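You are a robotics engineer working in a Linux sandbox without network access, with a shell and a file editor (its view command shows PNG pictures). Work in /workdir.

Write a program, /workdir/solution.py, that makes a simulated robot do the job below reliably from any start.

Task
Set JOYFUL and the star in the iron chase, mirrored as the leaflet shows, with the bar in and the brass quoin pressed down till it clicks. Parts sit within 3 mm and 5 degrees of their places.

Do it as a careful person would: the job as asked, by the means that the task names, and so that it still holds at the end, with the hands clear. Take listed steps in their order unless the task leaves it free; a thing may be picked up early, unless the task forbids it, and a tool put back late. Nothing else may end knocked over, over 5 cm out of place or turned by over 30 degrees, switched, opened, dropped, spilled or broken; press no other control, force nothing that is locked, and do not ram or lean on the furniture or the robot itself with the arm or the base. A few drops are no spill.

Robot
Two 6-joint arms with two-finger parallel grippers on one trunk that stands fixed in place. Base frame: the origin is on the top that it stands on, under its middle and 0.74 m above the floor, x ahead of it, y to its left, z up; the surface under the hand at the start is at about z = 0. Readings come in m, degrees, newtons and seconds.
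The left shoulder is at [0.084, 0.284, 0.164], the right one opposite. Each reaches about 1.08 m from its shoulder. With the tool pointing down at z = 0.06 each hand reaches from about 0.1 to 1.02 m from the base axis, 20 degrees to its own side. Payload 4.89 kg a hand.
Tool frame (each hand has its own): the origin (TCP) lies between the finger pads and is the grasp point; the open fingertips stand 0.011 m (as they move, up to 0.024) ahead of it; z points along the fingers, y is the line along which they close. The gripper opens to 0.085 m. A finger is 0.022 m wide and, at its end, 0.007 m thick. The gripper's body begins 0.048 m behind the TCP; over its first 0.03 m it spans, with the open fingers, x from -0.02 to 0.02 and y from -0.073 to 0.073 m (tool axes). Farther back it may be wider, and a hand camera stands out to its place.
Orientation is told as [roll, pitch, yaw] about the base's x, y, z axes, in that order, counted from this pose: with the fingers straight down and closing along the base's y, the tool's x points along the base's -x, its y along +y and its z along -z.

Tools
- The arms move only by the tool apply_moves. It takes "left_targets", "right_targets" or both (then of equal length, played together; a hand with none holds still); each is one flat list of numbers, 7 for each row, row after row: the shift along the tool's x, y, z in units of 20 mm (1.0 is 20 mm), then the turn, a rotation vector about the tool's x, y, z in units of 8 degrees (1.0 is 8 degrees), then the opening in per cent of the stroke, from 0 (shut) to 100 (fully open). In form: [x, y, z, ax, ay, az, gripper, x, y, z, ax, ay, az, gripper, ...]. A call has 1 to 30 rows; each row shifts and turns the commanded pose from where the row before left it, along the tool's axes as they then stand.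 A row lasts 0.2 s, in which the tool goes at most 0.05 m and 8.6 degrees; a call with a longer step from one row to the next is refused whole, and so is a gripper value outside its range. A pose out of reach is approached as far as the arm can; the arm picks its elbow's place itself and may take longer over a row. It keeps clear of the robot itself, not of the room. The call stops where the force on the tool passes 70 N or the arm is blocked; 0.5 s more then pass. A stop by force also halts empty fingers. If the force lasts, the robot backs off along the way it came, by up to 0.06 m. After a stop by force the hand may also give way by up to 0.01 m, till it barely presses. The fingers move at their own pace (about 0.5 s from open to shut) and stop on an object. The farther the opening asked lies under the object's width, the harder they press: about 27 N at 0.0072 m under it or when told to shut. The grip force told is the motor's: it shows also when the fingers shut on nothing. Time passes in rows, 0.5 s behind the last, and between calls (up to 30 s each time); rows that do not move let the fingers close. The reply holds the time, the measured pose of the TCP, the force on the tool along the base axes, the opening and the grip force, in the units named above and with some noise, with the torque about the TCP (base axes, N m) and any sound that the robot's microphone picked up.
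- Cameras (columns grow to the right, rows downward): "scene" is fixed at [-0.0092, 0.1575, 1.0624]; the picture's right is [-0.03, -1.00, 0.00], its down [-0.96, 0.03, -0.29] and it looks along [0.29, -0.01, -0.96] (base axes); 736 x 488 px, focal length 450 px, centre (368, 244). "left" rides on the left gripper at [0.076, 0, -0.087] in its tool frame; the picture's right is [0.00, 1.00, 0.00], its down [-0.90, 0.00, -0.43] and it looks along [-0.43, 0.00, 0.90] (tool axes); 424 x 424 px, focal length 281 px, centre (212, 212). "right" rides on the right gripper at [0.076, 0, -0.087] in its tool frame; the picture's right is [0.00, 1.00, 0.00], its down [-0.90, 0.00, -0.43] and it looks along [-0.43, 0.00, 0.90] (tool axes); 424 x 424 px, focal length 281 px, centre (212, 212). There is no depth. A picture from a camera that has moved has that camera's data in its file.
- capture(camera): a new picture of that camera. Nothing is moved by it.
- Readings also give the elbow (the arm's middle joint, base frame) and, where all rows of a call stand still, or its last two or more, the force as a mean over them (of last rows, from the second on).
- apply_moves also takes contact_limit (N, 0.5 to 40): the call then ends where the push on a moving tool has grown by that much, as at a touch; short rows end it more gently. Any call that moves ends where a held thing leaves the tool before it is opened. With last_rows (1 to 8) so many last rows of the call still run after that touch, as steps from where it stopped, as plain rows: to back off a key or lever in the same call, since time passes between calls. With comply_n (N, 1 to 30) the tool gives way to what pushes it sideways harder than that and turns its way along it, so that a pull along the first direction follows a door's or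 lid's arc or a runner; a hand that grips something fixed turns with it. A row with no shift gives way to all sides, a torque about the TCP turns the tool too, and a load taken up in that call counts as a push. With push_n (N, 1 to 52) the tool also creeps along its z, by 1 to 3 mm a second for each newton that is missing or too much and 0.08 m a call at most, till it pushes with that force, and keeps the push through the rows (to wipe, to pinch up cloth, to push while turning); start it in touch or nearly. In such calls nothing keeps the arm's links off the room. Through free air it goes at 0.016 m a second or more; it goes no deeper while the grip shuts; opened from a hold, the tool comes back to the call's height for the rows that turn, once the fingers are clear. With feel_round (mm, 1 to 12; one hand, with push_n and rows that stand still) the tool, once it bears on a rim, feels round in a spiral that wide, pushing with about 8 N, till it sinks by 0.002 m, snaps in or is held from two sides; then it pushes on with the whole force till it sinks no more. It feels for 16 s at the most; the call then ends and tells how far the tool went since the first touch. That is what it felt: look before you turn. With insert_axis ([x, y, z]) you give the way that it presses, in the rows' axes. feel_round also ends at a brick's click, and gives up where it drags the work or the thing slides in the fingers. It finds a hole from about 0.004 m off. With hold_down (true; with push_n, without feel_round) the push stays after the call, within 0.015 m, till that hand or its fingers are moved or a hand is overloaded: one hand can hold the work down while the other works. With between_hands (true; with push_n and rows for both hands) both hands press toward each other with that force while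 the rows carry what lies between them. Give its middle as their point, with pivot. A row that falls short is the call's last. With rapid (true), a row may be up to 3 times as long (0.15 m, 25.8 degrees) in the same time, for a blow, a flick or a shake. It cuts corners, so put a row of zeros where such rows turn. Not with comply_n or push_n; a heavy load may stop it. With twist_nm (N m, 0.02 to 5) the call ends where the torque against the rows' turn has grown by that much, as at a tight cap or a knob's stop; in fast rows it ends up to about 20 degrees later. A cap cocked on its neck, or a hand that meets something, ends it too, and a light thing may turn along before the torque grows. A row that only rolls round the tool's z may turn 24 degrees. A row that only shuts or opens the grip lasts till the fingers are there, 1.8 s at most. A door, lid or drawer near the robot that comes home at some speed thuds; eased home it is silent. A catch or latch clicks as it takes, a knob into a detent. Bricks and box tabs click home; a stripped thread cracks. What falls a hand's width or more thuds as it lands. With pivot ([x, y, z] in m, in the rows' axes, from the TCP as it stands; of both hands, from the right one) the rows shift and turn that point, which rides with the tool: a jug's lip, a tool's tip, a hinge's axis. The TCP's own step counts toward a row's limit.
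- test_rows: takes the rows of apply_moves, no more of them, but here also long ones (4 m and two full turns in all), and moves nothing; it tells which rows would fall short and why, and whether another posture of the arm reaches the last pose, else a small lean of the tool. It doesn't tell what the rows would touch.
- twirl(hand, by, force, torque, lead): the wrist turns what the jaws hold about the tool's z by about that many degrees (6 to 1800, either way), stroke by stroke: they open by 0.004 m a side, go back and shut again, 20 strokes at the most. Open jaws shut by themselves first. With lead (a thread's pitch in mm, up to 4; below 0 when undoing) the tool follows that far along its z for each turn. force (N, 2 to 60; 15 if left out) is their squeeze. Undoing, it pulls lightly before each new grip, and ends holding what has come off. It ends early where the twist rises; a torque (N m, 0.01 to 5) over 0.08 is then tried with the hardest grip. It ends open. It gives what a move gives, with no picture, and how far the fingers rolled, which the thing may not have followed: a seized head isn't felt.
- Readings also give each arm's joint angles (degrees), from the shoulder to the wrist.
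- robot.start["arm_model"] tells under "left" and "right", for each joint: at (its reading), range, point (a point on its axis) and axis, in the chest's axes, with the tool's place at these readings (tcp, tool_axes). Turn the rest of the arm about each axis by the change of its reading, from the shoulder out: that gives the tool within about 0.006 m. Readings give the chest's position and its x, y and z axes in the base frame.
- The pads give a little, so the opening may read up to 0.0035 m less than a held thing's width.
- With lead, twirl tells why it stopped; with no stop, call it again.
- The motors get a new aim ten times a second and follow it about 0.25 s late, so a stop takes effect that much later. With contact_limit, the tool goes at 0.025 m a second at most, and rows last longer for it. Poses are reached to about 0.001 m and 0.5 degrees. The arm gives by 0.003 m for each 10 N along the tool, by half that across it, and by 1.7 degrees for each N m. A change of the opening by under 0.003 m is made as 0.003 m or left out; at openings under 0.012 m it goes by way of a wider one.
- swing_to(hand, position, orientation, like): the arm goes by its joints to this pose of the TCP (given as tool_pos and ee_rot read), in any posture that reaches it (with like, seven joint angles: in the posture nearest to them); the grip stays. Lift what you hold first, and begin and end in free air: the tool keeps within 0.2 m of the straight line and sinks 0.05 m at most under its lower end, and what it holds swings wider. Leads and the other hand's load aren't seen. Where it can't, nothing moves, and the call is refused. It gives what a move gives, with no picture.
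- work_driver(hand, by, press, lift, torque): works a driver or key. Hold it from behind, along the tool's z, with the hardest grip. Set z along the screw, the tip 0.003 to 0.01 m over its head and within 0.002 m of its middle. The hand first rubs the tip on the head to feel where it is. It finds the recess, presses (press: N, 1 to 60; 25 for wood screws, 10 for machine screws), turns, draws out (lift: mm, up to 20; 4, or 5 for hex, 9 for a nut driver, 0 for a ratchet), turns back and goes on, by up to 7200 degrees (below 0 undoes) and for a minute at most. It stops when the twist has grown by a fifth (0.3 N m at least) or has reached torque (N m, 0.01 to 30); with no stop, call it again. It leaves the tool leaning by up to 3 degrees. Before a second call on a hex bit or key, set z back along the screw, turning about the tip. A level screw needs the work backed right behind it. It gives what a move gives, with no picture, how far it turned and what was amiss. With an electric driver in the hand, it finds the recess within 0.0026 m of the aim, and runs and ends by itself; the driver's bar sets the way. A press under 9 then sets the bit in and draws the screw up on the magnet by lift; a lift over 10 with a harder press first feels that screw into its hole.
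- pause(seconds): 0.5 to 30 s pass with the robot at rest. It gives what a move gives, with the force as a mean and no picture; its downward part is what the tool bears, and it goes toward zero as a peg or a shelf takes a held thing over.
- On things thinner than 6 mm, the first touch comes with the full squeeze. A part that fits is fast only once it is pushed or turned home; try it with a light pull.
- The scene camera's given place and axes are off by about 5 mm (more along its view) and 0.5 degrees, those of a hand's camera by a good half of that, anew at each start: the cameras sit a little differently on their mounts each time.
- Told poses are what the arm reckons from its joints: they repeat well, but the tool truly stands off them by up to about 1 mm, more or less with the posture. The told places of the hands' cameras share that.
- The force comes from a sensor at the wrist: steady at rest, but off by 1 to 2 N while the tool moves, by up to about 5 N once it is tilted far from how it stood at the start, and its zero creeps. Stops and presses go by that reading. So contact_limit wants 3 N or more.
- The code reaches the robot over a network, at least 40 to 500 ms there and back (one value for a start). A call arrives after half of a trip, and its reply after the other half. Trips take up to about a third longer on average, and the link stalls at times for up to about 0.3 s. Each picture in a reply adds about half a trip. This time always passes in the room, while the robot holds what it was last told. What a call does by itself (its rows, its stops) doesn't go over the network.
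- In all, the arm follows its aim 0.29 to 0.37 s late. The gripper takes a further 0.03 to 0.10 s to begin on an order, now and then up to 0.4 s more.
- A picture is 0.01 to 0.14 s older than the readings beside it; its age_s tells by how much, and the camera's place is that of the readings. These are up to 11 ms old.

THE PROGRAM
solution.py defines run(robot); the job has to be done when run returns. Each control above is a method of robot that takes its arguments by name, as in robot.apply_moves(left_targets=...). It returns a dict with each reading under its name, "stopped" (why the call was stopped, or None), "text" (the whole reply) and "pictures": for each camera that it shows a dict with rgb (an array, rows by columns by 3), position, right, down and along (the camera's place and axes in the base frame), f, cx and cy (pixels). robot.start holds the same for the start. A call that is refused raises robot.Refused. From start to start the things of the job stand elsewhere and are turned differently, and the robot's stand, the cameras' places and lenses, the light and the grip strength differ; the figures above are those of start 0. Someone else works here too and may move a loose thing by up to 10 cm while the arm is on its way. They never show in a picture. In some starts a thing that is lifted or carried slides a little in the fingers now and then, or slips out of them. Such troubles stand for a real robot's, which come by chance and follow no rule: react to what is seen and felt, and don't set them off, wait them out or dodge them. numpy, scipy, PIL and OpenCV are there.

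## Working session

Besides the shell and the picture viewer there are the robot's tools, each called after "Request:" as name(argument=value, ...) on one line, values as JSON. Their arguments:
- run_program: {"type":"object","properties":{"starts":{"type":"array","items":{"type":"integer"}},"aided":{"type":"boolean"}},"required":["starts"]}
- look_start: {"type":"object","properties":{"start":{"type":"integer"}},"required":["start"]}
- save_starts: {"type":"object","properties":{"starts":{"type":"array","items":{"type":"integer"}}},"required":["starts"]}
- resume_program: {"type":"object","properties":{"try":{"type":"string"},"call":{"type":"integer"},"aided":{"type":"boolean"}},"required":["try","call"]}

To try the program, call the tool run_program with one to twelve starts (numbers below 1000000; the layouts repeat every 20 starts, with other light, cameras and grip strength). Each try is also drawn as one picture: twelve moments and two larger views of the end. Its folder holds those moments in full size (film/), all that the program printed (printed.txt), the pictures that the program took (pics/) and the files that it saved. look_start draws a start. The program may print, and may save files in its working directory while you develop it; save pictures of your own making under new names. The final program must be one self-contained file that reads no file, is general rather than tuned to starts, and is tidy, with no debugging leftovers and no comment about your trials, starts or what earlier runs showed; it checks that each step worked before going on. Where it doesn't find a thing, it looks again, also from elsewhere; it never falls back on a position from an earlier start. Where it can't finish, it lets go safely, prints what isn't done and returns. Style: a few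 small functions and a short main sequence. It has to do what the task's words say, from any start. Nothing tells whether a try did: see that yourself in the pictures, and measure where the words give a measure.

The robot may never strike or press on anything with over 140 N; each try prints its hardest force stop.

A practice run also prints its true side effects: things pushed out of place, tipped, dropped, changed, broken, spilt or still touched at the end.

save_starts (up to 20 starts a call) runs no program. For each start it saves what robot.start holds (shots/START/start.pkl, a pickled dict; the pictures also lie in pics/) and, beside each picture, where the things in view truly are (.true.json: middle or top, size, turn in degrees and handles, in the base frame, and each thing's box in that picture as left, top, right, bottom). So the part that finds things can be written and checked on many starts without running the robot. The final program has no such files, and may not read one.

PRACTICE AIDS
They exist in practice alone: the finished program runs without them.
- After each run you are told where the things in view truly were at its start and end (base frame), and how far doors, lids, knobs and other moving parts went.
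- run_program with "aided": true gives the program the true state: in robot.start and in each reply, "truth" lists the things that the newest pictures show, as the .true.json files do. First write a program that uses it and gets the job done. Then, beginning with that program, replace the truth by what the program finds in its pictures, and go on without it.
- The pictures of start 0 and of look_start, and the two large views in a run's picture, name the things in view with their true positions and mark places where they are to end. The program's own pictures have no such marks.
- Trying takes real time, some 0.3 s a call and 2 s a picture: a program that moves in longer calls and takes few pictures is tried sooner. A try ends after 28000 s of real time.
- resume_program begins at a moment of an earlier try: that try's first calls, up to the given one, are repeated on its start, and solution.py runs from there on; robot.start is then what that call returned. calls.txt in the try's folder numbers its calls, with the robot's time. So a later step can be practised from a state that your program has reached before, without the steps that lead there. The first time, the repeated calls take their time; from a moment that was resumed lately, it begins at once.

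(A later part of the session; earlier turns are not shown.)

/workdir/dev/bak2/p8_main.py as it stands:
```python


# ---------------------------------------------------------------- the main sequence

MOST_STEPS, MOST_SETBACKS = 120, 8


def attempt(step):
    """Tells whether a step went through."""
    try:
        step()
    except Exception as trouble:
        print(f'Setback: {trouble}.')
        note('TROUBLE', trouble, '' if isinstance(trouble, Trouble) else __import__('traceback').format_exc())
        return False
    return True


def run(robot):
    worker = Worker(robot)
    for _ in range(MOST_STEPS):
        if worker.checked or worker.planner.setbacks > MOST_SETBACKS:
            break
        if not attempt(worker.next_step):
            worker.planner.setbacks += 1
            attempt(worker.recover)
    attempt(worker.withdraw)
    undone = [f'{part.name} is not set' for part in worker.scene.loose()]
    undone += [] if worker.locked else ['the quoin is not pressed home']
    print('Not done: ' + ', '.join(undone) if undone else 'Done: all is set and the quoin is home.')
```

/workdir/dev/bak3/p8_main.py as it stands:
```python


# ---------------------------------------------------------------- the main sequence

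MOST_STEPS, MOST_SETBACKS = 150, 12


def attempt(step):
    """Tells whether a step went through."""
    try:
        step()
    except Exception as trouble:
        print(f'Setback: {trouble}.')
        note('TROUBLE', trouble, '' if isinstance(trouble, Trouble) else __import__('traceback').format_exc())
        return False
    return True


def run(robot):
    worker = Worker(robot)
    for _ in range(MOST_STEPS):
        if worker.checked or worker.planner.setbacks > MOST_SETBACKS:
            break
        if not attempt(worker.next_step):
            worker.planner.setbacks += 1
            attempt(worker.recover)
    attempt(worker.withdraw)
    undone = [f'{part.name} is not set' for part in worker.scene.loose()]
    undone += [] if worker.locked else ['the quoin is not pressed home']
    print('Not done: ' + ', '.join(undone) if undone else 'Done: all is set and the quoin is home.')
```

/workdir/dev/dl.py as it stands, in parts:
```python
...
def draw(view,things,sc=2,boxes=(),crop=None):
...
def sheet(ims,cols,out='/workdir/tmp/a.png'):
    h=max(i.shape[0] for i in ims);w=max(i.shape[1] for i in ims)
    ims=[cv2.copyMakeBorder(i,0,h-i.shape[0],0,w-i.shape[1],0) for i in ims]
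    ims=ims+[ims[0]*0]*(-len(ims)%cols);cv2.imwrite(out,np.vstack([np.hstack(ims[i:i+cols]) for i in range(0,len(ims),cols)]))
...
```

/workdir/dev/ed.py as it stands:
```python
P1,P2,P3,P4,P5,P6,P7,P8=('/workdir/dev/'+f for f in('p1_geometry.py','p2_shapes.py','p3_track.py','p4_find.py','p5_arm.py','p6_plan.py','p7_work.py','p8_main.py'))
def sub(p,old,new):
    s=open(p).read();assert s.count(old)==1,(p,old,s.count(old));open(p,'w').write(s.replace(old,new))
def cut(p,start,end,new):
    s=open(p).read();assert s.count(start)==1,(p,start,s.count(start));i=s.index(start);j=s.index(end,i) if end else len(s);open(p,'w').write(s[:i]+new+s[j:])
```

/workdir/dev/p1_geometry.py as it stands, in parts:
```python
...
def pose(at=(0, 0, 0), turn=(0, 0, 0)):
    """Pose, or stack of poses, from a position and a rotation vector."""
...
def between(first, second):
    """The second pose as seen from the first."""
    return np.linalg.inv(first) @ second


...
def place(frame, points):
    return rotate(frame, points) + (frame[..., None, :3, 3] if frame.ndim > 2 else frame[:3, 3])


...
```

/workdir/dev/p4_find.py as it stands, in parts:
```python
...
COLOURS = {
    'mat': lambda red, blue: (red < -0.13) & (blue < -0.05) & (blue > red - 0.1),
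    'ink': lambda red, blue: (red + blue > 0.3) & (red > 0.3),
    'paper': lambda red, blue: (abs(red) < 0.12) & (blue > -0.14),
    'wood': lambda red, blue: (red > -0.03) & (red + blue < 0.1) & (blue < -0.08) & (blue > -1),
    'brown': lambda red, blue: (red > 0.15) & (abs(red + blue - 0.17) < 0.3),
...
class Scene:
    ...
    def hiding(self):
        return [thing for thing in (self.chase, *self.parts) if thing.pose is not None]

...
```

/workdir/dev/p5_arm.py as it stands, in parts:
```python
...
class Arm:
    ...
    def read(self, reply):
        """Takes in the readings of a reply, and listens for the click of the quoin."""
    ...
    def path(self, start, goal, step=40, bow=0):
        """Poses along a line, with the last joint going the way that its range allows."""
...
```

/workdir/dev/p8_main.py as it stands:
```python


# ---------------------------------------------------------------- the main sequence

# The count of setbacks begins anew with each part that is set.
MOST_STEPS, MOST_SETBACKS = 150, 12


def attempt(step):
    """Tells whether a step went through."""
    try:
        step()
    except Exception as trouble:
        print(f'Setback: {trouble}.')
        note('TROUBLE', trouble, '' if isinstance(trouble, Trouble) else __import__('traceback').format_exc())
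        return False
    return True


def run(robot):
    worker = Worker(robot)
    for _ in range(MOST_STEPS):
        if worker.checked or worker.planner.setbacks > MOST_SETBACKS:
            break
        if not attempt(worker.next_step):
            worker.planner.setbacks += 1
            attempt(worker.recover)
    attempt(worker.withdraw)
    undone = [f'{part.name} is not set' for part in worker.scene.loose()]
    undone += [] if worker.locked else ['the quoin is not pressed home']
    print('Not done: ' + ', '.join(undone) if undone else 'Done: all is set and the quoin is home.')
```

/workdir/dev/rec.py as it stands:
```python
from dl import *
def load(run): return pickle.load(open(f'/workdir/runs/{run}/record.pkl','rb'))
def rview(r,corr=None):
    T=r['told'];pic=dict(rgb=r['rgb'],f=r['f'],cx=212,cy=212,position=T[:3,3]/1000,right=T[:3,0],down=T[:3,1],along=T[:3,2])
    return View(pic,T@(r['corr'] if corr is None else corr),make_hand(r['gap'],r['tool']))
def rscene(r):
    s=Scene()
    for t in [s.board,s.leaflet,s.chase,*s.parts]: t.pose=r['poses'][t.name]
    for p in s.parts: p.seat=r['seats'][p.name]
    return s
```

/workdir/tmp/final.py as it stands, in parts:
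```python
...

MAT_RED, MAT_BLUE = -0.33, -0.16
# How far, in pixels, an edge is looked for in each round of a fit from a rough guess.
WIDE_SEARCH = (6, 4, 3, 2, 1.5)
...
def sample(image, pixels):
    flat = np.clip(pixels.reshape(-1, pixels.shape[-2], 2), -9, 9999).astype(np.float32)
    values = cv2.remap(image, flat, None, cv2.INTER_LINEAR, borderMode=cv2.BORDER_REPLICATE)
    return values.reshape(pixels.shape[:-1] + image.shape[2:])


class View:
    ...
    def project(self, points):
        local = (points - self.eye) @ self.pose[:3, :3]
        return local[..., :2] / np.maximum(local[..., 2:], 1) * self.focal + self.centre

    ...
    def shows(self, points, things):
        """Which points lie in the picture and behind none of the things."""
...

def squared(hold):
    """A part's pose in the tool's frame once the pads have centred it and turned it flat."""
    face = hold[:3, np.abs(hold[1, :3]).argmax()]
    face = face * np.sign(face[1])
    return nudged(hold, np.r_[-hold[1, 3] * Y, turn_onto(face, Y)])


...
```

Request:
run_program(starts=[1000,1001,1002,1003,1004,1005,1006,1007,1008,1009])

```text
start 1000: the program ran to its end; ended at 635 s after 360 calls; force stops 0; side effects: none; picture: runs/032_start1000/film.png
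truly, at the start (base frame, m): letter j block middle [0.296, 0.043, 0.02], turned 55.0 degrees; letter o block middle [0.399, -0.26, 0.016], turned -177.0 degrees; letter y block middle [0.138, 0.179, 0.018], turned -121.0 degrees; letter f block middle [0.249, -0.22, 0.02], turned -99.0 degrees; letter u block middle [0.265, 0.2, 0.02], turned -113.0 degrees; letter l block middle [0.364, 0.115, 0.02], turned -70.0 degrees; star block middle [0.28, 0.115, 0.02], turned -60.0 degrees; spacing bar middle [0.353, -0.025, 0.017], turned -90.0 degrees; brass quoin middle [0.319, -0.088, 0.019], turned 83.0 degrees; greeting in type leaflet middle [0.54, 0.027, 0.133], turned -94.0 degrees; envelope pack middle [0.57, 0.465, 0.01], turned -83.0 degrees; letterpress board middle [0.265, -0.025, 0.004], turned -90.0 degrees
truly, at the end (base frame, m): letter j block middle [0.234, -0.107, 0.025], turned -90.0 degrees; letter o block middle [0.234, -0.082, 0.025], turned -90.0 degrees; letter y block middle [0.234, -0.054, 0.025], turned -90.0 degrees; letter f block middle [0.234, -0.03, 0.025], turned -90.0 degrees; letter u block middle [0.234, -0.005, 0.025], turned -90.0 degrees; letter l block middle [0.234, 0.02, 0.025], turned -90.0 degrees; star block middle [0.234, 0.047, 0.025], turned -90.0 degrees; spacing bar middle [0.209, -0.025, 0.022], turned -90.0 degrees; brass quoin middle [0.19, -0.025, 0.024], turned 90.0 degrees; jute twine middle [0.58, -0.455, 0.037], turned 90.0 degrees
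Done: all is set and the quoin is home.

start 1001: the program ran to its end; ended at 576 s after 378 calls; force stops 0; side effects: none; picture: runs/032_start1001/film.png
truly, at the start (base frame, m): letter j block middle [0.366, 0.07, 0.02], turned 32.0 degrees; letter o block middle [0.227, -0.286, 0.02], turned -90.0 degrees; letter y block middle [0.139, 0.092, 0.018], turned -123.0 degrees; letter f block middle [0.322, -0.321, 0.02], turned 59.0 degrees; letter u block middle [0.135, 0.029, 0.017], turned 80.0 degrees; letter l block middle [0.362, -0.242, 0.02], turned 66.0 degrees; star block middle [0.308, 0.01, 0.02], turned 107.0 degrees; spacing bar middle [0.329, -0.125, 0.017], turned -61.0 degrees; brass quoin middle [0.358, 0.01, 0.019], turned 80.0 degrees; greeting in type leaflet middle [0.538, -0.1, 0.133], turned -95.0 degrees; envelope pack middle [0.57, 0.365, 0.01], turned -83.0 degrees; letterpress board middle [0.265, -0.125, 0.004], turned -90.0 degrees; iron chase middle [0.215, -0.125, 0.017], turned -90.0 degrees
truly, at the end (base frame, m): letter o block middle [0.233, -0.182, 0.025], turned -90.0 degrees; letter y block middle [0.233, -0.154, 0.025], turned -90.0 degrees; letter f block middle [0.233, -0.13, 0.025], turned -90.0 degrees; letter u block middle [0.233, -0.105, 0.025], turned -90.0 degrees; letter l block middle [0.233, -0.08, 0.025], turned -90.0 degrees; star block middle [0.233, -0.053, 0.025], turned -90.0 degrees; spacing bar middle [0.208, -0.125, 0.022], turned -90.0 degrees; brass quoin middle [0.19, -0.125, 0.024], turned 90.0 degrees; greeting in type leaflet middle [0.538, -0.1, 0.133], turned -95.0 degrees; envelope pack middle [0.57, 0.365, 0.01], turned -83.0 degrees
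Done: all is set and the quoin is home.

start 1002: the program ran to its end; ended at 538 s after 352 calls; force stops 0; side effects: none; picture: runs/032_start1002/film.png
truly, at the start (base frame, m): letter j block middle [0.431, -0.001, 0.02], turned 72.0 degrees; letter o block middle [0.184, -0.226, 0.017], turned -90.0 degrees; letter y block middle [0.222, 0.14, 0.02], turned -101.0 degrees; letter f block middle [0.325, -0.24, 0.02], turned -10.0 degrees; letter u block middle [0.403, 0.246, 0.017], turned 31.0 degrees; letter l block middle [0.382, -0.236, 0.02], turned 68.0 degrees; star block middle [0.42, -0.151, 0.02], turned -56.0 degrees; spacing bar middle [0.363, -0.014, 0.017], turned -104.0 degrees; brass quoin middle [0.313, -0.189, 0.019], turned 174.0 degrees; greeting in type leaflet middle [0.606, 0.02, 0.133], turned -88.0 degrees; envelope pack middle [0.62, 0.465, 0.01], turned -83.0 degrees; letterpress board middle [0.315, -0.025, 0.004], turned -90.0 degrees; jute twine middle [0.63, -0.455, 0.037], turned 90.0 degrees; iron chase middle [0.265, -0.025, 0.017], turned -90.0 degrees
truly, at the end (base frame, m): letter j block middle [0.283, -0.106, 0.025], turned -90.0 degrees; letter o block middle [0.283, -0.082, 0.025], turned -90.0 degrees; letter y block middle [0.283, -0.054, 0.025], turned -90.0 degrees; letter f block middle [0.283, -0.03, 0.025], turned -90.0 degrees; letter u block middle [0.283, -0.004, 0.025], turned -90.0 degrees; letter l block middle [0.283, 0.02, 0.025], turned -90.0 degrees; star block middle [0.283, 0.047, 0.025], turned -90.0 degrees; spacing bar middle [0.258, -0.025, 0.022], turned -90.0 degrees; brass quoin middle [0.24, -0.025, 0.024], turned -90.0 degrees
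Done: all is set and the quoin is home.

start 1003: the program ran to its end; ended at 647 s after 401 calls; force stops 0; side effects: none; picture: runs/032_start1003/film.png
truly, at the start (base frame, m): letter j block middle [0.274, 0.106, 0.02], turned 106.0 degrees; letter o block middle [0.201, 0.064, 0.02], turned -163.0 degrees; letter y block middle [0.352, 0.183, 0.02], turned 31.0 degrees; letter f block middle [0.266, -0.243, 0.02], turned -121.0 degrees; letter u block middle [0.295, 0.182, 0.02], turned 47.0 degrees; letter l block middle [0.362, -0.2, 0.02], turned -128.0 degrees; star block middle [0.371, 0.078, 0.02], turned -180.0 degrees; spacing bar middle [0.394, -0.059, 0.014], turned 97.0 degrees; brass quoin middle [0.301, -0.075, 0.019], turned -90.0 degrees; greeting in type leaflet middle [0.548, -0.009, 0.133], turned -90.0 degrees; envelope pack middle [0.57, 0.415, 0.01], turned -83.0 degrees; letterpress board middle [0.265, -0.075, 0.004], turned -90.0 degrees; iron chase middle [0.215, -0.075, 0.017], turned -90.0 degrees
truly, at the end (base frame, m): letter j block middle [0.234, -0.157, 0.025], turned -90.0 degrees; letter o block middle [0.234, -0.132, 0.025], turned 90.0 degrees; letter y block middle [0.234, -0.104, 0.025], turned -90.0 degrees; letter f block middle [0.234, -0.08, 0.025], turned -90.0 degrees; letter u block middle [0.234, -0.055, 0.025], turned -90.0 degrees; letter l block middle [0.234, -0.03, 0.025], turned -90.0 degrees; star block middle [0.234, -0.003, 0.025], turned -90.0 degrees; spacing bar middle [0.209, -0.075, 0.022], turned 90.0 degrees; brass quoin middle [0.19, -0.075, 0.024], turned -90.0 degrees
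Setback: bar does not lie where it was seen.
Setback: bar does not lie where it was seen.
Done: all is set and the quoin is home.

start 1004: the program ran to its end; ended at 567 s after 380 calls; force stops 0; side effects: none; picture: runs/032_start1004/film.png
truly, at the start (base frame, m): letter j block middle [0.426, -0.014, 0.02], turned 169.0 degrees; letter o block middle [0.209, -0.01, 0.02], turned -29.0 degrees; letter y block middle [0.335, 0.078, 0.02], turned 175.0 degrees; letter f block middle [0.344, -0.229, 0.02], turned -74.0 degrees; letter u block middle [0.246, 0.067, 0.02], turned 2.0 degrees; letter l block middle [0.377, -0.3, 0.02], turned -10.0 degrees; star block middle [0.305, -0.005, 0.02], turned 67.0 degrees; spacing bar middle [0.403, -0.175, 0.017], turned -90.0 degrees; brass quoin middle [0.357, -0.104, 0.019], turned -62.0 degrees; greeting in type leaflet middle [0.583, -0.164, 0.133], turned -89.0 degrees; envelope pack middle [0.62, 0.315, 0.01], turned -83.0 degrees; letterpress board middle [0.315, -0.175, 0.004], turned -90.0 degrees; iron chase middle [0.265, -0.175, 0.017], turned -90.0 degrees
truly, at the end (base frame, m): letter j block middle [0.283, -0.257, 0.025], turned -90.0 degrees; letter o block middle [0.283, -0.232, 0.025], turned -90.0 degrees; letter y block middle [0.283, -0.204, 0.025], turned -90.0 degrees; letter f block middle [0.283, -0.18, 0.025], turned -90.0 degrees; letter u block middle [0.283, -0.155, 0.025], turned -90.0 degrees; letter l block middle [0.284, -0.13, 0.025], turned -90.0 degrees; star block middle [0.284, -0.103, 0.025], turned -90.0 degrees; spacing bar middle [0.258, -0.175, 0.022], turned -90.0 degrees; brass quoin middle [0.24, -0.175, 0.024], turned -90.0 degrees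; greeting in type leaflet middle [0.583, -0.164, 0.133], turned -89.0 degrees; envelope pack middle [0.62, 0.315, 0.01], turned -83.0 degrees
Setback: the right arm was stopped: stopped in row 10 (right hand): the held thing left the tool; the commanded pose is now the measured one.
Done: all is set and the quoin is home.

start 1005: the program ran to its end; ended at 522 s after 366 calls; force stops 0; side effects: none; picture: runs/032_start1005/film.png
truly, at the start (base frame, m): letter j block middle [0.397, 0.162, 0.02], turned -135.0 degrees; letter o block middle [0.221, -0.246, 0.02], turned 83.0 degrees; letter y block middle [0.256, 0.149, 0.02], turned 147.0 degrees; letter f block middle [0.302, -0.241, 0.02], turned 125.0 degrees; letter u block middle [0.365, 0.23, 0.02], turned -9.0 degrees; letter l block middle [0.346, -0.099, 0.02], turned -30.0 degrees; star block middle [0.345, 0.062, 0.02], turned 96.0 degrees; spacing bar middle [0.403, -0.025, 0.017], turned -90.0 degrees; brass quoin middle [0.351, -0.025, 0.019], turned -90.0 degrees; envelope pack middle [0.62, 0.465, 0.01], turned -83.0 degrees; greeting in type leaflet middle [0.579, 0.043, 0.133], turned -90.0 degrees; letterpress board middle [0.315, -0.025, 0.004], turned -90.0 degrees; iron chase middle [0.265, -0.025, 0.017], turned -90.0 degrees
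truly, at the end (base frame, m): letter j block middle [0.283, -0.107, 0.025], turned -90.0 degrees; letter o block middle [0.283, -0.082, 0.025], turned 90.0 degrees; letter y block middle [0.283, -0.054, 0.025], turned -90.0 degrees; letter f block middle [0.283, -0.03, 0.025], turned -90.0 degrees; letter u block middle [0.283, -0.005, 0.025], turned -90.0 degrees; letter l block middle [0.283, 0.02, 0.025], turned -90.0 degrees; star block middle [0.283, 0.047, 0.025], turned -90.0 degrees; spacing bar middle [0.258, -0.025, 0.022], turned -90.0 degrees; brass quoin middle [0.24, -0.025, 0.024], turned -90.0 degrees; greeting in type leaflet middle [0.579, 0.043, 0.133], turned -90.0 degrees
Setback: the fingers did not close on J.
Done: all is set and the quoin is home.

start 1006: the program ran to its end; ended at 588 s after 373 calls; force stops 0; side effects: none; picture: runs/032_start1006/film.png
truly, at the start (base frame, m): letter j block middle [0.254, 0.077, 0.02], turned 162.0 degrees; letter o block middle [0.116, -0.261, 0.02], turned -14.0 degrees; letter y block middle [0.232, 0.163, 0.02], turned -35.0 degrees; letter f block middle [0.344, -0.29, 0.017], turned 86.0 degrees; letter u block middle [0.14, 0.171, 0.02], turned -132.0 degrees; letter l block middle [0.254, -0.233, 0.02], turned -155.0 degrees; star block middle [0.25, 0.01, 0.02], turned -93.0 degrees; spacing bar middle [0.303, -0.075, 0.017], turned -90.0 degrees; brass quoin middle [0.251, -0.075, 0.019], turned -90.0 degrees; greeting in type leaflet middle [0.483, 0.053, 0.133], turned -94.0 degrees; envelope pack middle [0.52, 0.415, 0.01], turned -83.0 degrees; letterpress board middle [0.215, -0.075, 0.004], turned -90.0 degrees
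truly, at the end (base frame, m): letter j block middle [0.184, -0.157, 0.025], turned -90.0 degrees; letter o block middle [0.184, -0.133, 0.025], turned 90.0 degrees; letter y block middle [0.184, -0.105, 0.025], turned -90.0 degrees; letter f block middle [0.184, -0.08, 0.025], turned -90.0 degrees; letter u block middle [0.184, -0.055, 0.025], turned -90.0 degrees; letter l block middle [0.184, -0.031, 0.025], turned -90.0 degrees; star block middle [0.184, -0.003, 0.025], turned -90.0 degrees; spacing bar middle [0.159, -0.075, 0.022], turned -90.0 degrees; brass quoin middle [0.14, -0.075, 0.024], turned -90.0 degrees; greeting in type leaflet middle [0.483, 0.053, 0.133], turned -94.0 degrees
Setback: O does not lie where it was seen.
Done: all is set and the quoin is home.

start 1007: the program ran to its end; ended at 654 s after 419 calls; force stops 0; side effects: none; picture: runs/032_start1007/film.png
truly, at the start (base frame, m): letter j block middle [0.353, -0.021, 0.02], turned -129.0 degrees; letter o block middle [0.316, -0.346, 0.017], turned -137.0 degrees; letter y block middle [0.208, 0.071, 0.02], turned -74.0 degrees; letter f block middle [0.322, -0.236, 0.02], turned 85.0 degrees; letter u block middle [0.197, 0.179, 0.02], turned 46.0 degrees; letter l block middle [0.42, -0.236, 0.02], turned -167.0 degrees; star block middle [0.384, 0.077, 0.02], turned -134.0 degrees; spacing bar middle [0.403, -0.075, 0.017], turned -90.0 degrees; brass quoin middle [0.343, -0.11, 0.019], turned -107.0 degrees; greeting in type leaflet middle [0.577, -0.072, 0.133], turned -87.0 degrees; envelope pack middle [0.62, 0.415, 0.01], turned -83.0 degrees; jute twine middle [0.63, -0.505, 0.037], turned 90.0 degrees; letterpress board middle [0.315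, -0.075, 0.004], turned -90.0 degrees
truly, at the end (base frame, m): letter j block middle [0.283, -0.157, 0.025], turned -90.0 degrees; letter o block middle [0.283, -0.133, 0.025], turned -90.0 degrees; letter y block middle [0.283, -0.105, 0.025], turned -90.0 degrees; letter f block middle [0.283, -0.08, 0.025], turned -90.0 degrees; letter u block middle [0.283, -0.055, 0.025], turned -90.0 degrees; letter l block middle [0.283, -0.031, 0.025], turned -90.0 degrees; star block middle [0.283, -0.003, 0.025], turned -90.0 degrees; spacing bar middle [0.258, -0.088, 0.028], turned -90.0 degrees; brass quoin middle [0.24, -0.075, 0.024], turned -90.0 degrees; greeting in type leaflet middle [0.577, -0.072, 0.133], turned -87.0 degrees
Setback: bar cannot be made out in the fingers.
Done: all is set and the quoin is home.

start 1008: the program ran to its end; ended at 771 s after 455 calls; force stops 0; side effects: none; picture: runs/032_start1008/film.png
truly, at the start (base frame, m): letter j block middle [0.302, 0.183, 0.02], turned -110.0 degrees; letter o block middle [0.394, -0.284, 0.02], turned -40.0 degrees; letter y block middle [0.276, 0.134, 0.02], turned -120.0 degrees; letter f block middle [0.298, -0.162, 0.02], turned 157.0 degrees; letter u block middle [0.188, 0.212, 0.018], turned -84.0 degrees; letter l block middle [0.361, -0.083, 0.02], turned -114.0 degrees; star block middle [0.392, 0.127, 0.02], turned 135.0 degrees; spacing bar middle [0.403, -0.025, 0.017], turned -90.0 degrees; brass quoin middle [0.327, 0.126, 0.019], turned -82.0 degrees; greeting in type leaflet middle [0.596, -0.087, 0.133], turned -95.0 degrees; envelope pack middle [0.62, 0.465, 0.01], turned -83.0 degrees; letterpress board middle [0.315, -0.025, 0.004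], turned -90.0 degrees; iron chase middle [0.265, -0.025, 0.017], turned -90.0 degrees; wax seal stand leaflet middle [0.609, 0.892, 0.113], turned -90.0 degrees
truly, at the end (base frame, m): letter j block middle [0.284, -0.107, 0.025], turned -90.0 degrees; letter o block middle [0.284, -0.083, 0.025], turned -90.0 degrees; letter y block middle [0.284, -0.054, 0.025], turned -90.0 degrees; letter f block middle [0.284, -0.03, 0.025], turned -90.0 degrees; letter u block middle [0.284, -0.005, 0.025], turned -90.0 degrees; letter l block middle [0.284, 0.02, 0.025], turned -90.0 degrees; star block middle [0.284, 0.048, 0.025], turned -90.0 degrees; spacing bar middle [0.259, -0.025, 0.022], turned -90.0 degrees; brass quoin middle [0.24, -0.025, 0.024], turned -90.0 degrees; greeting in type leaflet middle [0.596, -0.087, 0.133], turned -95.0 degrees
Setback: U does not lie where it was seen.
Setback: bar did not come up.
Done: all is set and the quoin is home.

start 1009: the program ran to its end; ended at 501 s after 343 calls; force stops 0; side effects: none; picture: runs/032_start1009/film.png
truly, at the start (base frame, m): letter j block middle [0.427, 0.063, 0.02], turned 37.0 degrees; letter o block middle [0.27, -0.294, 0.02], turned 76.0 degrees; letter y block middle [0.245, 0.058, 0.02], turned 96.0 degrees; letter f block middle [0.34, -0.309, 0.02], turned -24.0 degrees; letter u block middle [0.204, 0.131, 0.02], turned -165.0 degrees; letter l block middle [0.445, -0.255, 0.017], turned -37.0 degrees; star block middle [0.301, 0.091, 0.02], turned 105.0 degrees; spacing bar middle [0.403, -0.125, 0.017], turned -90.0 degrees; brass quoin middle [0.354, -0.151, 0.019], turned 136.0 degrees; greeting in type leaflet middle [0.591, -0.103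, 0.133], turned -87.0 degrees; envelope pack middle [0.62, 0.365, 0.01], turned -83.0 degrees; letterpress board middle [0.315, -0.125, 0.004], turned -90.0 degrees; iron chase middle [0.265, -0.125, 0.017], turned -90.0 degrees; jute twine middle [0.63, -0.555, 0.037], turned 90.0 degrees
truly, at the end (base frame, m): letter j block middle [0.284, -0.207, 0.025], turned -90.0 degrees; letter o block middle [0.284, -0.183, 0.025], turned 90.0 degrees; letter y block middle [0.284, -0.155, 0.025], turned -90.0 degrees; letter f block middle [0.284, -0.13, 0.025], turned -90.0 degrees; letter u block middle [0.284, -0.105, 0.025], turned -90.0 degrees; letter l block middle [0.284, -0.081, 0.025], turned -90.0 degrees; star block middle [0.284, -0.053, 0.025], turned -90.0 degrees; spacing bar middle [0.259, -0.125, 0.022], turned -90.0 degrees; brass quoin middle [0.24, -0.125, 0.024], turned 90.0 degrees; greeting in type leaflet middle [0.591, -0.103, 0.133], turned -87.0 degrees
Done: all is set and the quoin is home.
```

View /workdir/runs/032_start1007/film.png

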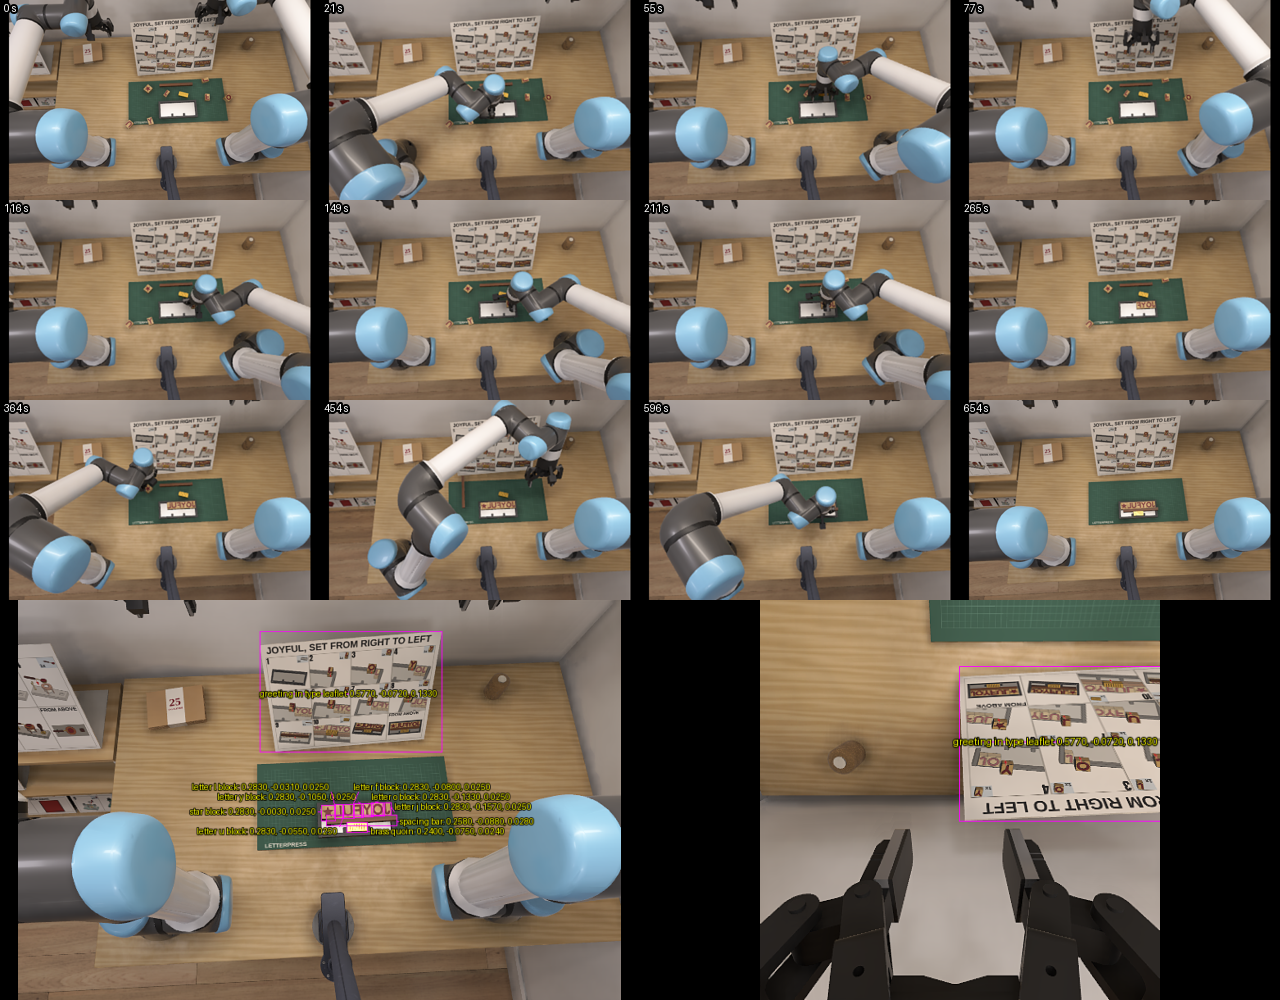

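```bash
cd /workdir/runs; ls 032_start1007 032_start1007/film 032_start1001/film | tr '\n' ' '; ls 032_start1007/pics | grep png | tail -32 | tr '\n' ' '; grep -n capture 032_start1007/calls.txt | tail -22 | cut -c1-90 | tr '\n' ';'
```

```text
032_start1001/film: 00_0s.png 01_17s.png 02_48s.png 03_75s.png 04_103s.png 05_131s.png 06_176s.png 07_227s.png 08_284s.png 09_356s.png 10_470s.png 11_576s.png  032_start1007: calls.txt film film.png pics printed.txt solution.py  032_start1007/film: 00_0s.png 01_21s.png 02_55s.png 03_77s.png 04_116s.png 05_149s.png 06_211s.png 07_265s.png 08_364s.png 09_454s.png 10_596s.png 11_654s.png 235_left.png 241_left.png 250_left.png 254_left.png 264_left.png 272_left.png 280_left.png 285_left.png 294_left.png 301_left.png 309_left.png 323_left.png 327_left.png 333_left.png 340_left.png 348_left.png 353_left.png 358_left.png 365_left.png 371_left.png 383_left.png 393_left.png 399_left.png 408_left.png 412_left.png 418_left.png 424_left.png 430_left.png 441_left.png 454_left.png 458_left.png 463_left.png 268:268 417.3 s capture;281:281 440.7 s capture;285:285 444.9 s capture;291:291 449.7 s capture;297:297 460.9 s capture;305:305 475.9 s capture;309:309 481.8 s capture;314:314 489.5 s capture;321:321 500.3 s capture;326:326 508.2 s capture;338:338 530.6 s capture;347:347 545.6 s capture;353:353 554.2 s capture;361:361 567.3 s capture;365:365 573.0 s capture;371:371 581.3 s capture;377:377 590.1 s capture;382:382 597.7 s capture;393:393 615.2 s capture;405:405 635.8 s capture;409:409 640.0 s capture;414:414 644.5 s capture;
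```

```bash
cd /workdir; python - <<'E'
import cv2,glob,numpy as np
fs=sorted(glob.glob('runs/032_start1007/pics/*.png'))[-24:]
ims=[]
for f in fs:
    im=cv2.imread(f)[::-1,::-1].copy();im=cv2.resize(im,(300,300),interpolation=cv2.INTER_AREA);cv2.putText(im,f.split('/')[-1][:3],(4,18),0,0.6,(0,255,255),2);ims.append(im)
cv2.imwrite('tmp/a.png',np.vstack([np.hstack(ims[i:i+6]) for i in range(0,24,6)]))
im=cv2.imread(sorted(glob.glob('runs/032_start1001/pics/*.png'))[-2])[::-1,::-1];cv2.imwrite('tmp/b.png',cv2.resize(im,None,fx=1.6,fy=1.6))
E
```

```text
(no output)
```

View /workdir/tmp/a.png

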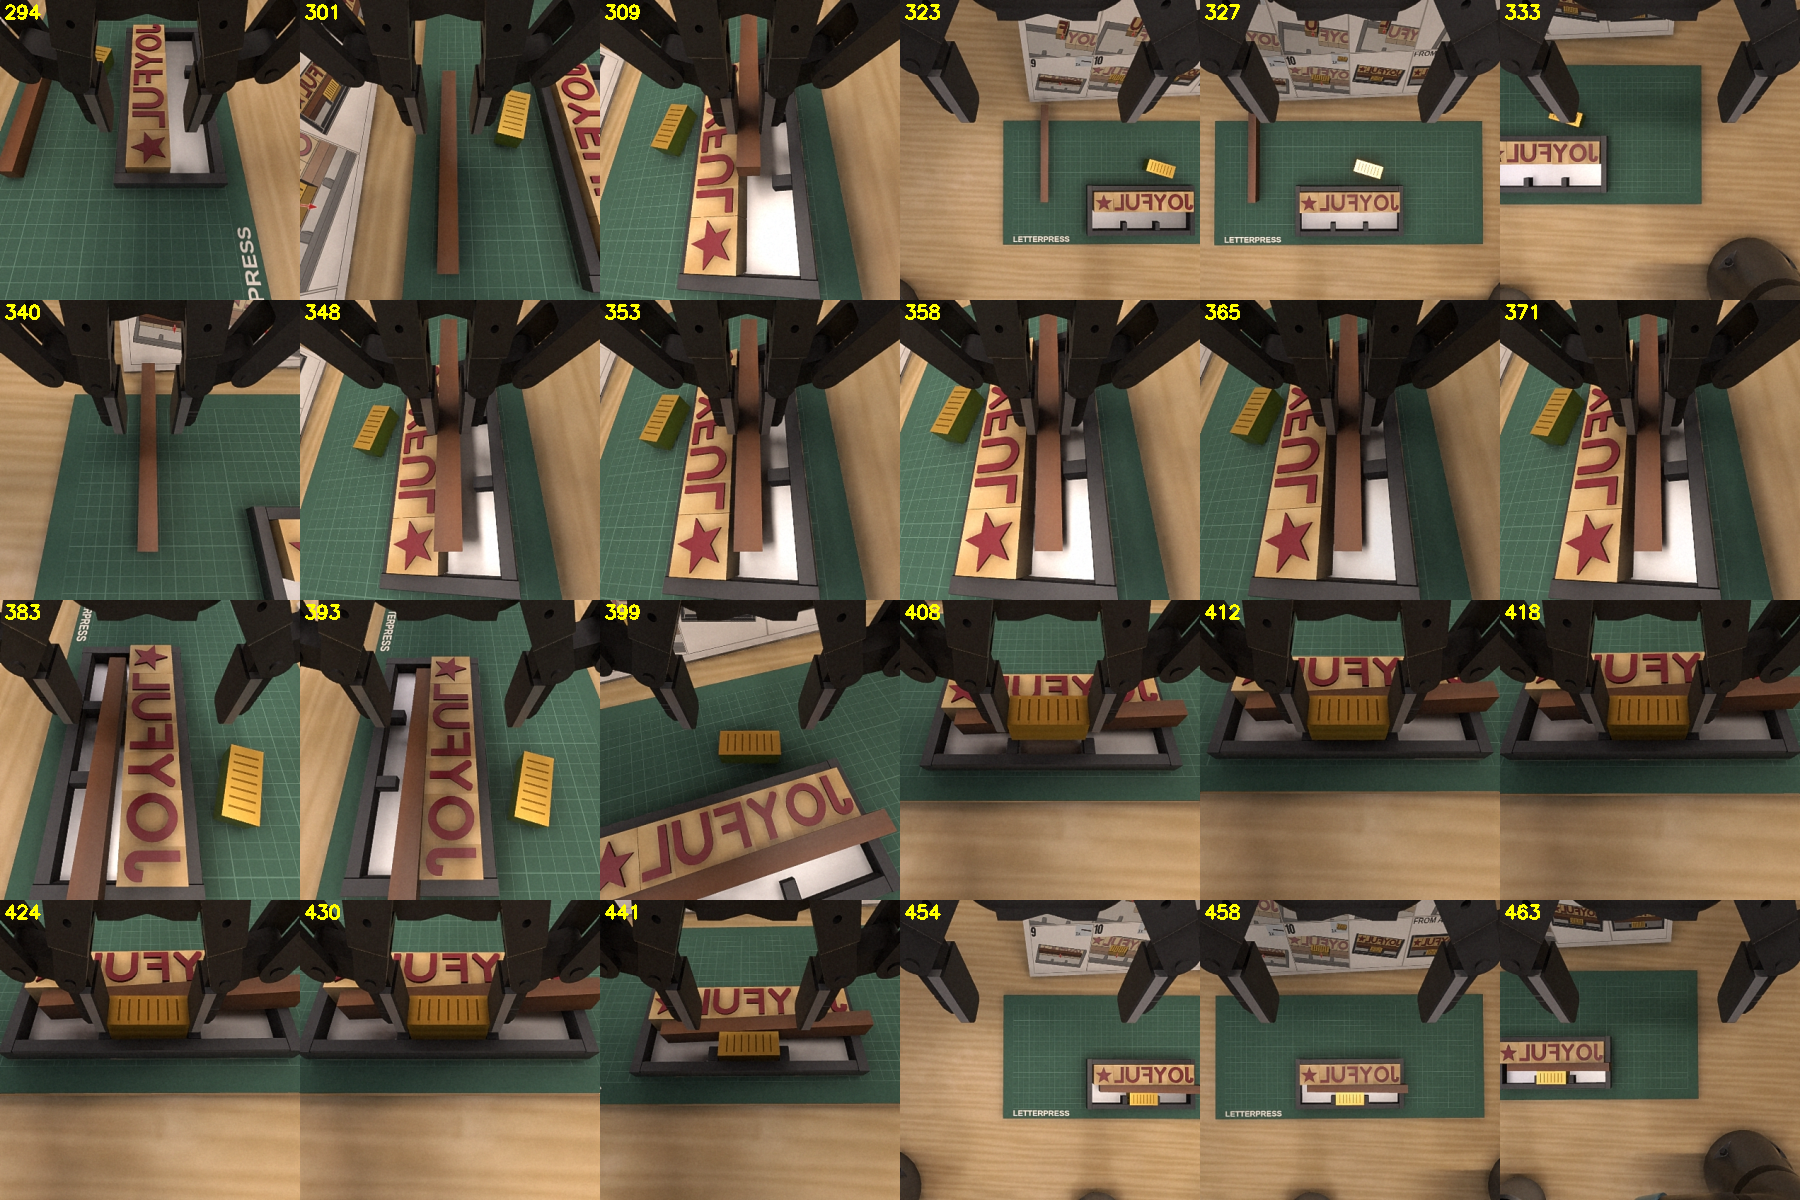

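View /workdir/tmp/b.png

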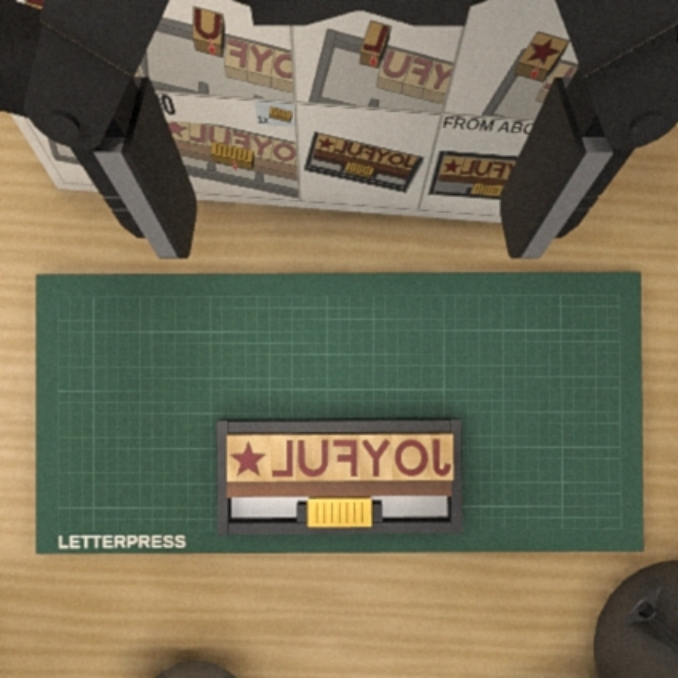

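```bash
cd /workdir/dev; export OMP_NUM_THREADS=1
python - <<'E'
from ed import *
sub(P3,'''def squared(hold):''','''def slid_to_ends(views, part, hiding):
    """The pose of a long part, slid along itself to where its colour begins and ends.

    Its long edges fit wherever it is along its length, so they say nothing about this.
    """
    along, shifts = np.arange(-160, 161.), np.arange(-65, 66.)
    gains = -0.03 * np.abs(shifts)
    for view in views:
        eye = place(np.linalg.inv(part.pose), view.eye)
        share = 1 / np.abs(eye / part.half)[[0, 2]].max()
        points = place(part.pose, share * eye + (1 - share) * along[:, None] * Y)
        seen = view.shows(points, [view.hand] + [other for other in hiding if other is not part])
        hues = np.transpose([sample(hue, view.project(points)) for hue in (view.red, view.blue)])
        inside = np.abs(along - shifts[:, None]) < part.half[1] + share * np.abs(eye[1] - along)
        own = hues[seen & inside[shifts == 0][0] & COLOURS[part.colour](*hues.T)]
        if len(own) > 20:
            unlike = np.linalg.norm(hues - np.median(own, 0), axis=1)
            gains += inside @ (seen * np.clip((HUE_SPREAD - unlike) / 0.06, -1, 1))
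    return part.pose @ pose(shifts[gains.argmax()] * Y)


def squared(hold):''')
sub(P3,"MAT_RED, MAT_BLUE = -0.33, -0.16\n","MAT_RED, MAT_BLUE, HUE_SPREAD = -0.33, -0.16, 0.16\n")
E
cat > w10.py <<'E'
from rec import *
import os
if not os.path.exists('/workdir/tmp/barcases.pkl'):
    C=[]
    for d in sorted(glob.glob('/workdir/runs/0[23][0189]_*/record.pkl')):
        run=d.split('/')[-2]
        if run[:3] not in('028','029','030','031'):continue
        R=load(run)
        for i,r in enumerate(R[:-1]):
            n=R[i+1]
            if r['tag']=='measure' and r['held']=='bar' and n['held']=='bar': C.append((run,i,'hand',[r],r['tool']@n['hold']))
            elif r['tag']=='pick' and n['held']=='bar' and n['poses']['bar'] is not None: C.append((run,i,'near',[r],n['poses']['bar']))
            elif r['tag']=='inspect' and r['seats']['bar'] is None and n['seats']['bar'] is not None: C.append((run,i,'seat',[r],n['poses']['bar']))
            elif r['tag']=='look_down' and n['tag']!='look_down' and n['poses']['bar'] is not None and i>3 and R[i-2]['tag']=='look_down':
                C.append((run,i,'far',[dict(x,poses=n['poses']) for x in R[i-2:i+1]],n['poses']['bar']))
        if R[-1]['seats']['bar'] is not None and R[-3]['tag']=='look_down': C.append((run,len(R)-1,'end',R[-3:],R[-1]['poses']['bar']))
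    pickle.dump(C,open('/workdir/tmp/barcases.pkl','wb'))
C=pickle.load(open('/workdir/tmp/barcases.pkl','rb'))
if __name__=='__main__':
  V=[[rview(r) for r in c[3]] for c in C];S=[rscene(c[3][-1]) for c in C]
  for hs in map(float,sys.argv[1:]):
    L.HUE_SPREAD=hs;E={}
    for (run,i,kind,rs,T),v,s in zip(C,V,S):
        bar=s.parts[7];e=[]
        for off in(0,-13,13,-35,35):
            bar.pose=T@pose(off*Y);e.append(between(T,slid_to_ends(v,bar,s.hiding()))[1,3])
        E.setdefault(kind,[]).append((run,i,np.array(e)))
    for k,l in E.items():
        a=np.abs([e for *_,e in l]);print(hs,k,len(l),'over2.5:',(a>2.5).sum(0),'median',np.median(a))
        if len(sys.argv)==2:
            for run,i,e in l:
                if np.abs(e).max()>2.5:print('    ',run,i,e.round())
E
python w10.py 0.1 0.14 0.18 0.22
```

```text
bash: 10144 Killed                     python w10.py 0.1 0.14 0.18 0.22
```

```bash
cd /workdir/dev; export OMP_NUM_THREADS=1; ls -la ../tmp/barcases.pkl; python - <<'E'
s=open('w10.py').read();i=s.index("if __name__")
s=s[:i]+'''if __name__=='__main__':
  H=list(map(float,sys.argv[1:]));E={}
  for run,i,kind,rs,T in C:
    v=[rview(r) for r in rs];s=rscene(rs[-1]);bar=s.parts[7]
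    for hs in H:
        L.HUE_SPREAD=hs;e=[]
        for off in(0,-13,13,-35,35):
            bar.pose=T@pose(off*Y);e.append(between(T,slid_to_ends(v,bar,s.hiding()))[1,3])
        E.setdefault((hs,kind),[]).append((run,i,np.array(e)))
  for k,l in sorted(E.items()):
        a=np.abs([e for *_,e in l]);print(k,len(l),'over2.5:',(a>2.5).sum(0),'median %.1f'%np.median(a))
        if len(H)==1:
            for run,i,e in l:
                if np.abs(e).max()>2.5:print('    ',run,i,e.round())
'''
open('w10.py','w').write(s)
E
python w10.py 0.1 0.14 0.18 0.22
```

```text
-rw-r--r-- 1 agent agent 344164786 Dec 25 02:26 ../tmp/barcases.pkl
(0.1, 'end') 42 over2.5: [0 0 0 0 0] median 0.0
(0.1, 'far') 121 over2.5: [3 5 3 7 3] median 0.0
(0.1, 'hand') 42 over2.5: [14 13 11 14 17] median 1.0
(0.1, 'near') 52 over2.5: [5 6 8 6 9] median 1.0
(0.1, 'seat') 53 over2.5: [4 4 5 4 6] median 0.0
(0.14, 'end') 42 over2.5: [0 0 0 0 0] median 0.0
(0.14, 'far') 121 over2.5: [3 3 3 3 3] median 0.0
(0.14, 'hand') 42 over2.5: [7 8 5 9 4] median 0.0
(0.14, 'near') 52 over2.5: [5 5 7 5 8] median 0.0
(0.14, 'seat') 53 over2.5: [4 4 4 4 4] median 0.0
(0.18, 'end') 42 over2.5: [0 0 0 0 0] median 0.0
(0.18, 'far') 121 over2.5: [4 5 7 4 7] median 0.0
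(0.18, 'hand') 42 over2.5: [1 1 1 2 1] median 0.0
(0.18, 'near') 52 over2.5: [5 4 6 4 6] median 0.0
(0.18, 'seat') 53 over2.5: [2 3 2 2 1] median 0.0
(0.22, 'end') 42 over2.5: [0 0 0 0 0] median 0.0
(0.22, 'far') 121 over2.5: [21 21 23 21 21] median 0.0
(0.22, 'hand') 42 over2.5: [1 1 1 1 1] median 0.0
(0.22, 'near') 52 over2.5: [ 8  8 11  8  9] median 0.0
(0.22, 'seat') 53 over2.5: [1 1 3 1 3] median 1.0
```

```bash
cd /workdir/dev; export OMP_NUM_THREADS=1; python w10.py 0.17; cat > w11.py <<'E'
from w10 import *
ims=[]
for a in sys.argv[1:]:
    run,k=a.split(':');c=[c for c in C if c[0].endswith(run) and c[1]==int(k)][0]
    s=rscene(c[3][-1]);bar=s.parts[7];bar.pose=c[4];r=c[3][len(c[3])//2]
    im=draw(rview(r),[bar],sc=2);ims.append(cv2.resize(im,(560,560),interpolation=cv2.INTER_AREA))
sheet(ims,3)
E
```

```text
(0.17, 'end') 42 over2.5: [0 0 0 0 0] median 0.0
(0.17, 'far') 121 over2.5: [4 4 5 4 6] median 0.0
     028_start46 66 [24. 24. 24. 22. 24.]
     028_start50 64 [-36. -36. -33. -26. -25.]
     028_start54 11 [1. 1. 2. 0. 4.]
     028_start54 46 [-0. -1. 49. -1. 50.]
     028_start54 56 [4. 4. 4. 4. 4.]
     030_start111 11 [3. 3. 3. 3. 3.]
(0.17, 'hand') 42 over2.5: [1 1 1 2 2] median 0.0
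     028_start25 81 [ 0.  0. -0.  0. 38.]
     029_start105 45 [ -0.  -0.  -0. -46.  -0.]
     031_start203 54 [3. 3. 3. 3. 3.]
(0.17, 'near') 52 over2.5: [5 4 6 4 6] median 0.0
     028_start46 67 [22. 22. 22. 22. 23.]
     028_start54 51 [-13. -13. -13. -13.  -6.]
     028_start54 57 [2. 2. 3. 2. 3.]
     030_start114 40 [-21. -22. -21. -26. -10.]
     030_start123 42 [59.  0. 60.  0. 64.]
     031_start214 45 [-24. -25. -24. -26. -24.]
(0.17, 'seat') 53 over2.5: [3 3 3 3 3] median 0.0
     028_start52 60 [3. 3. 3. 3. 3.]
     028_start54 68 [12. 12. 13. 12. 16.]
     029_start103 84 [-35. -37. -35. -44. -30.]
```

```bash
cd /workdir/dev; export OMP_NUM_THREADS=1; python w11.py start46:67 start54:51 start114:40 start123:42 start54:68 start103:84
```

```text
(no output)
```

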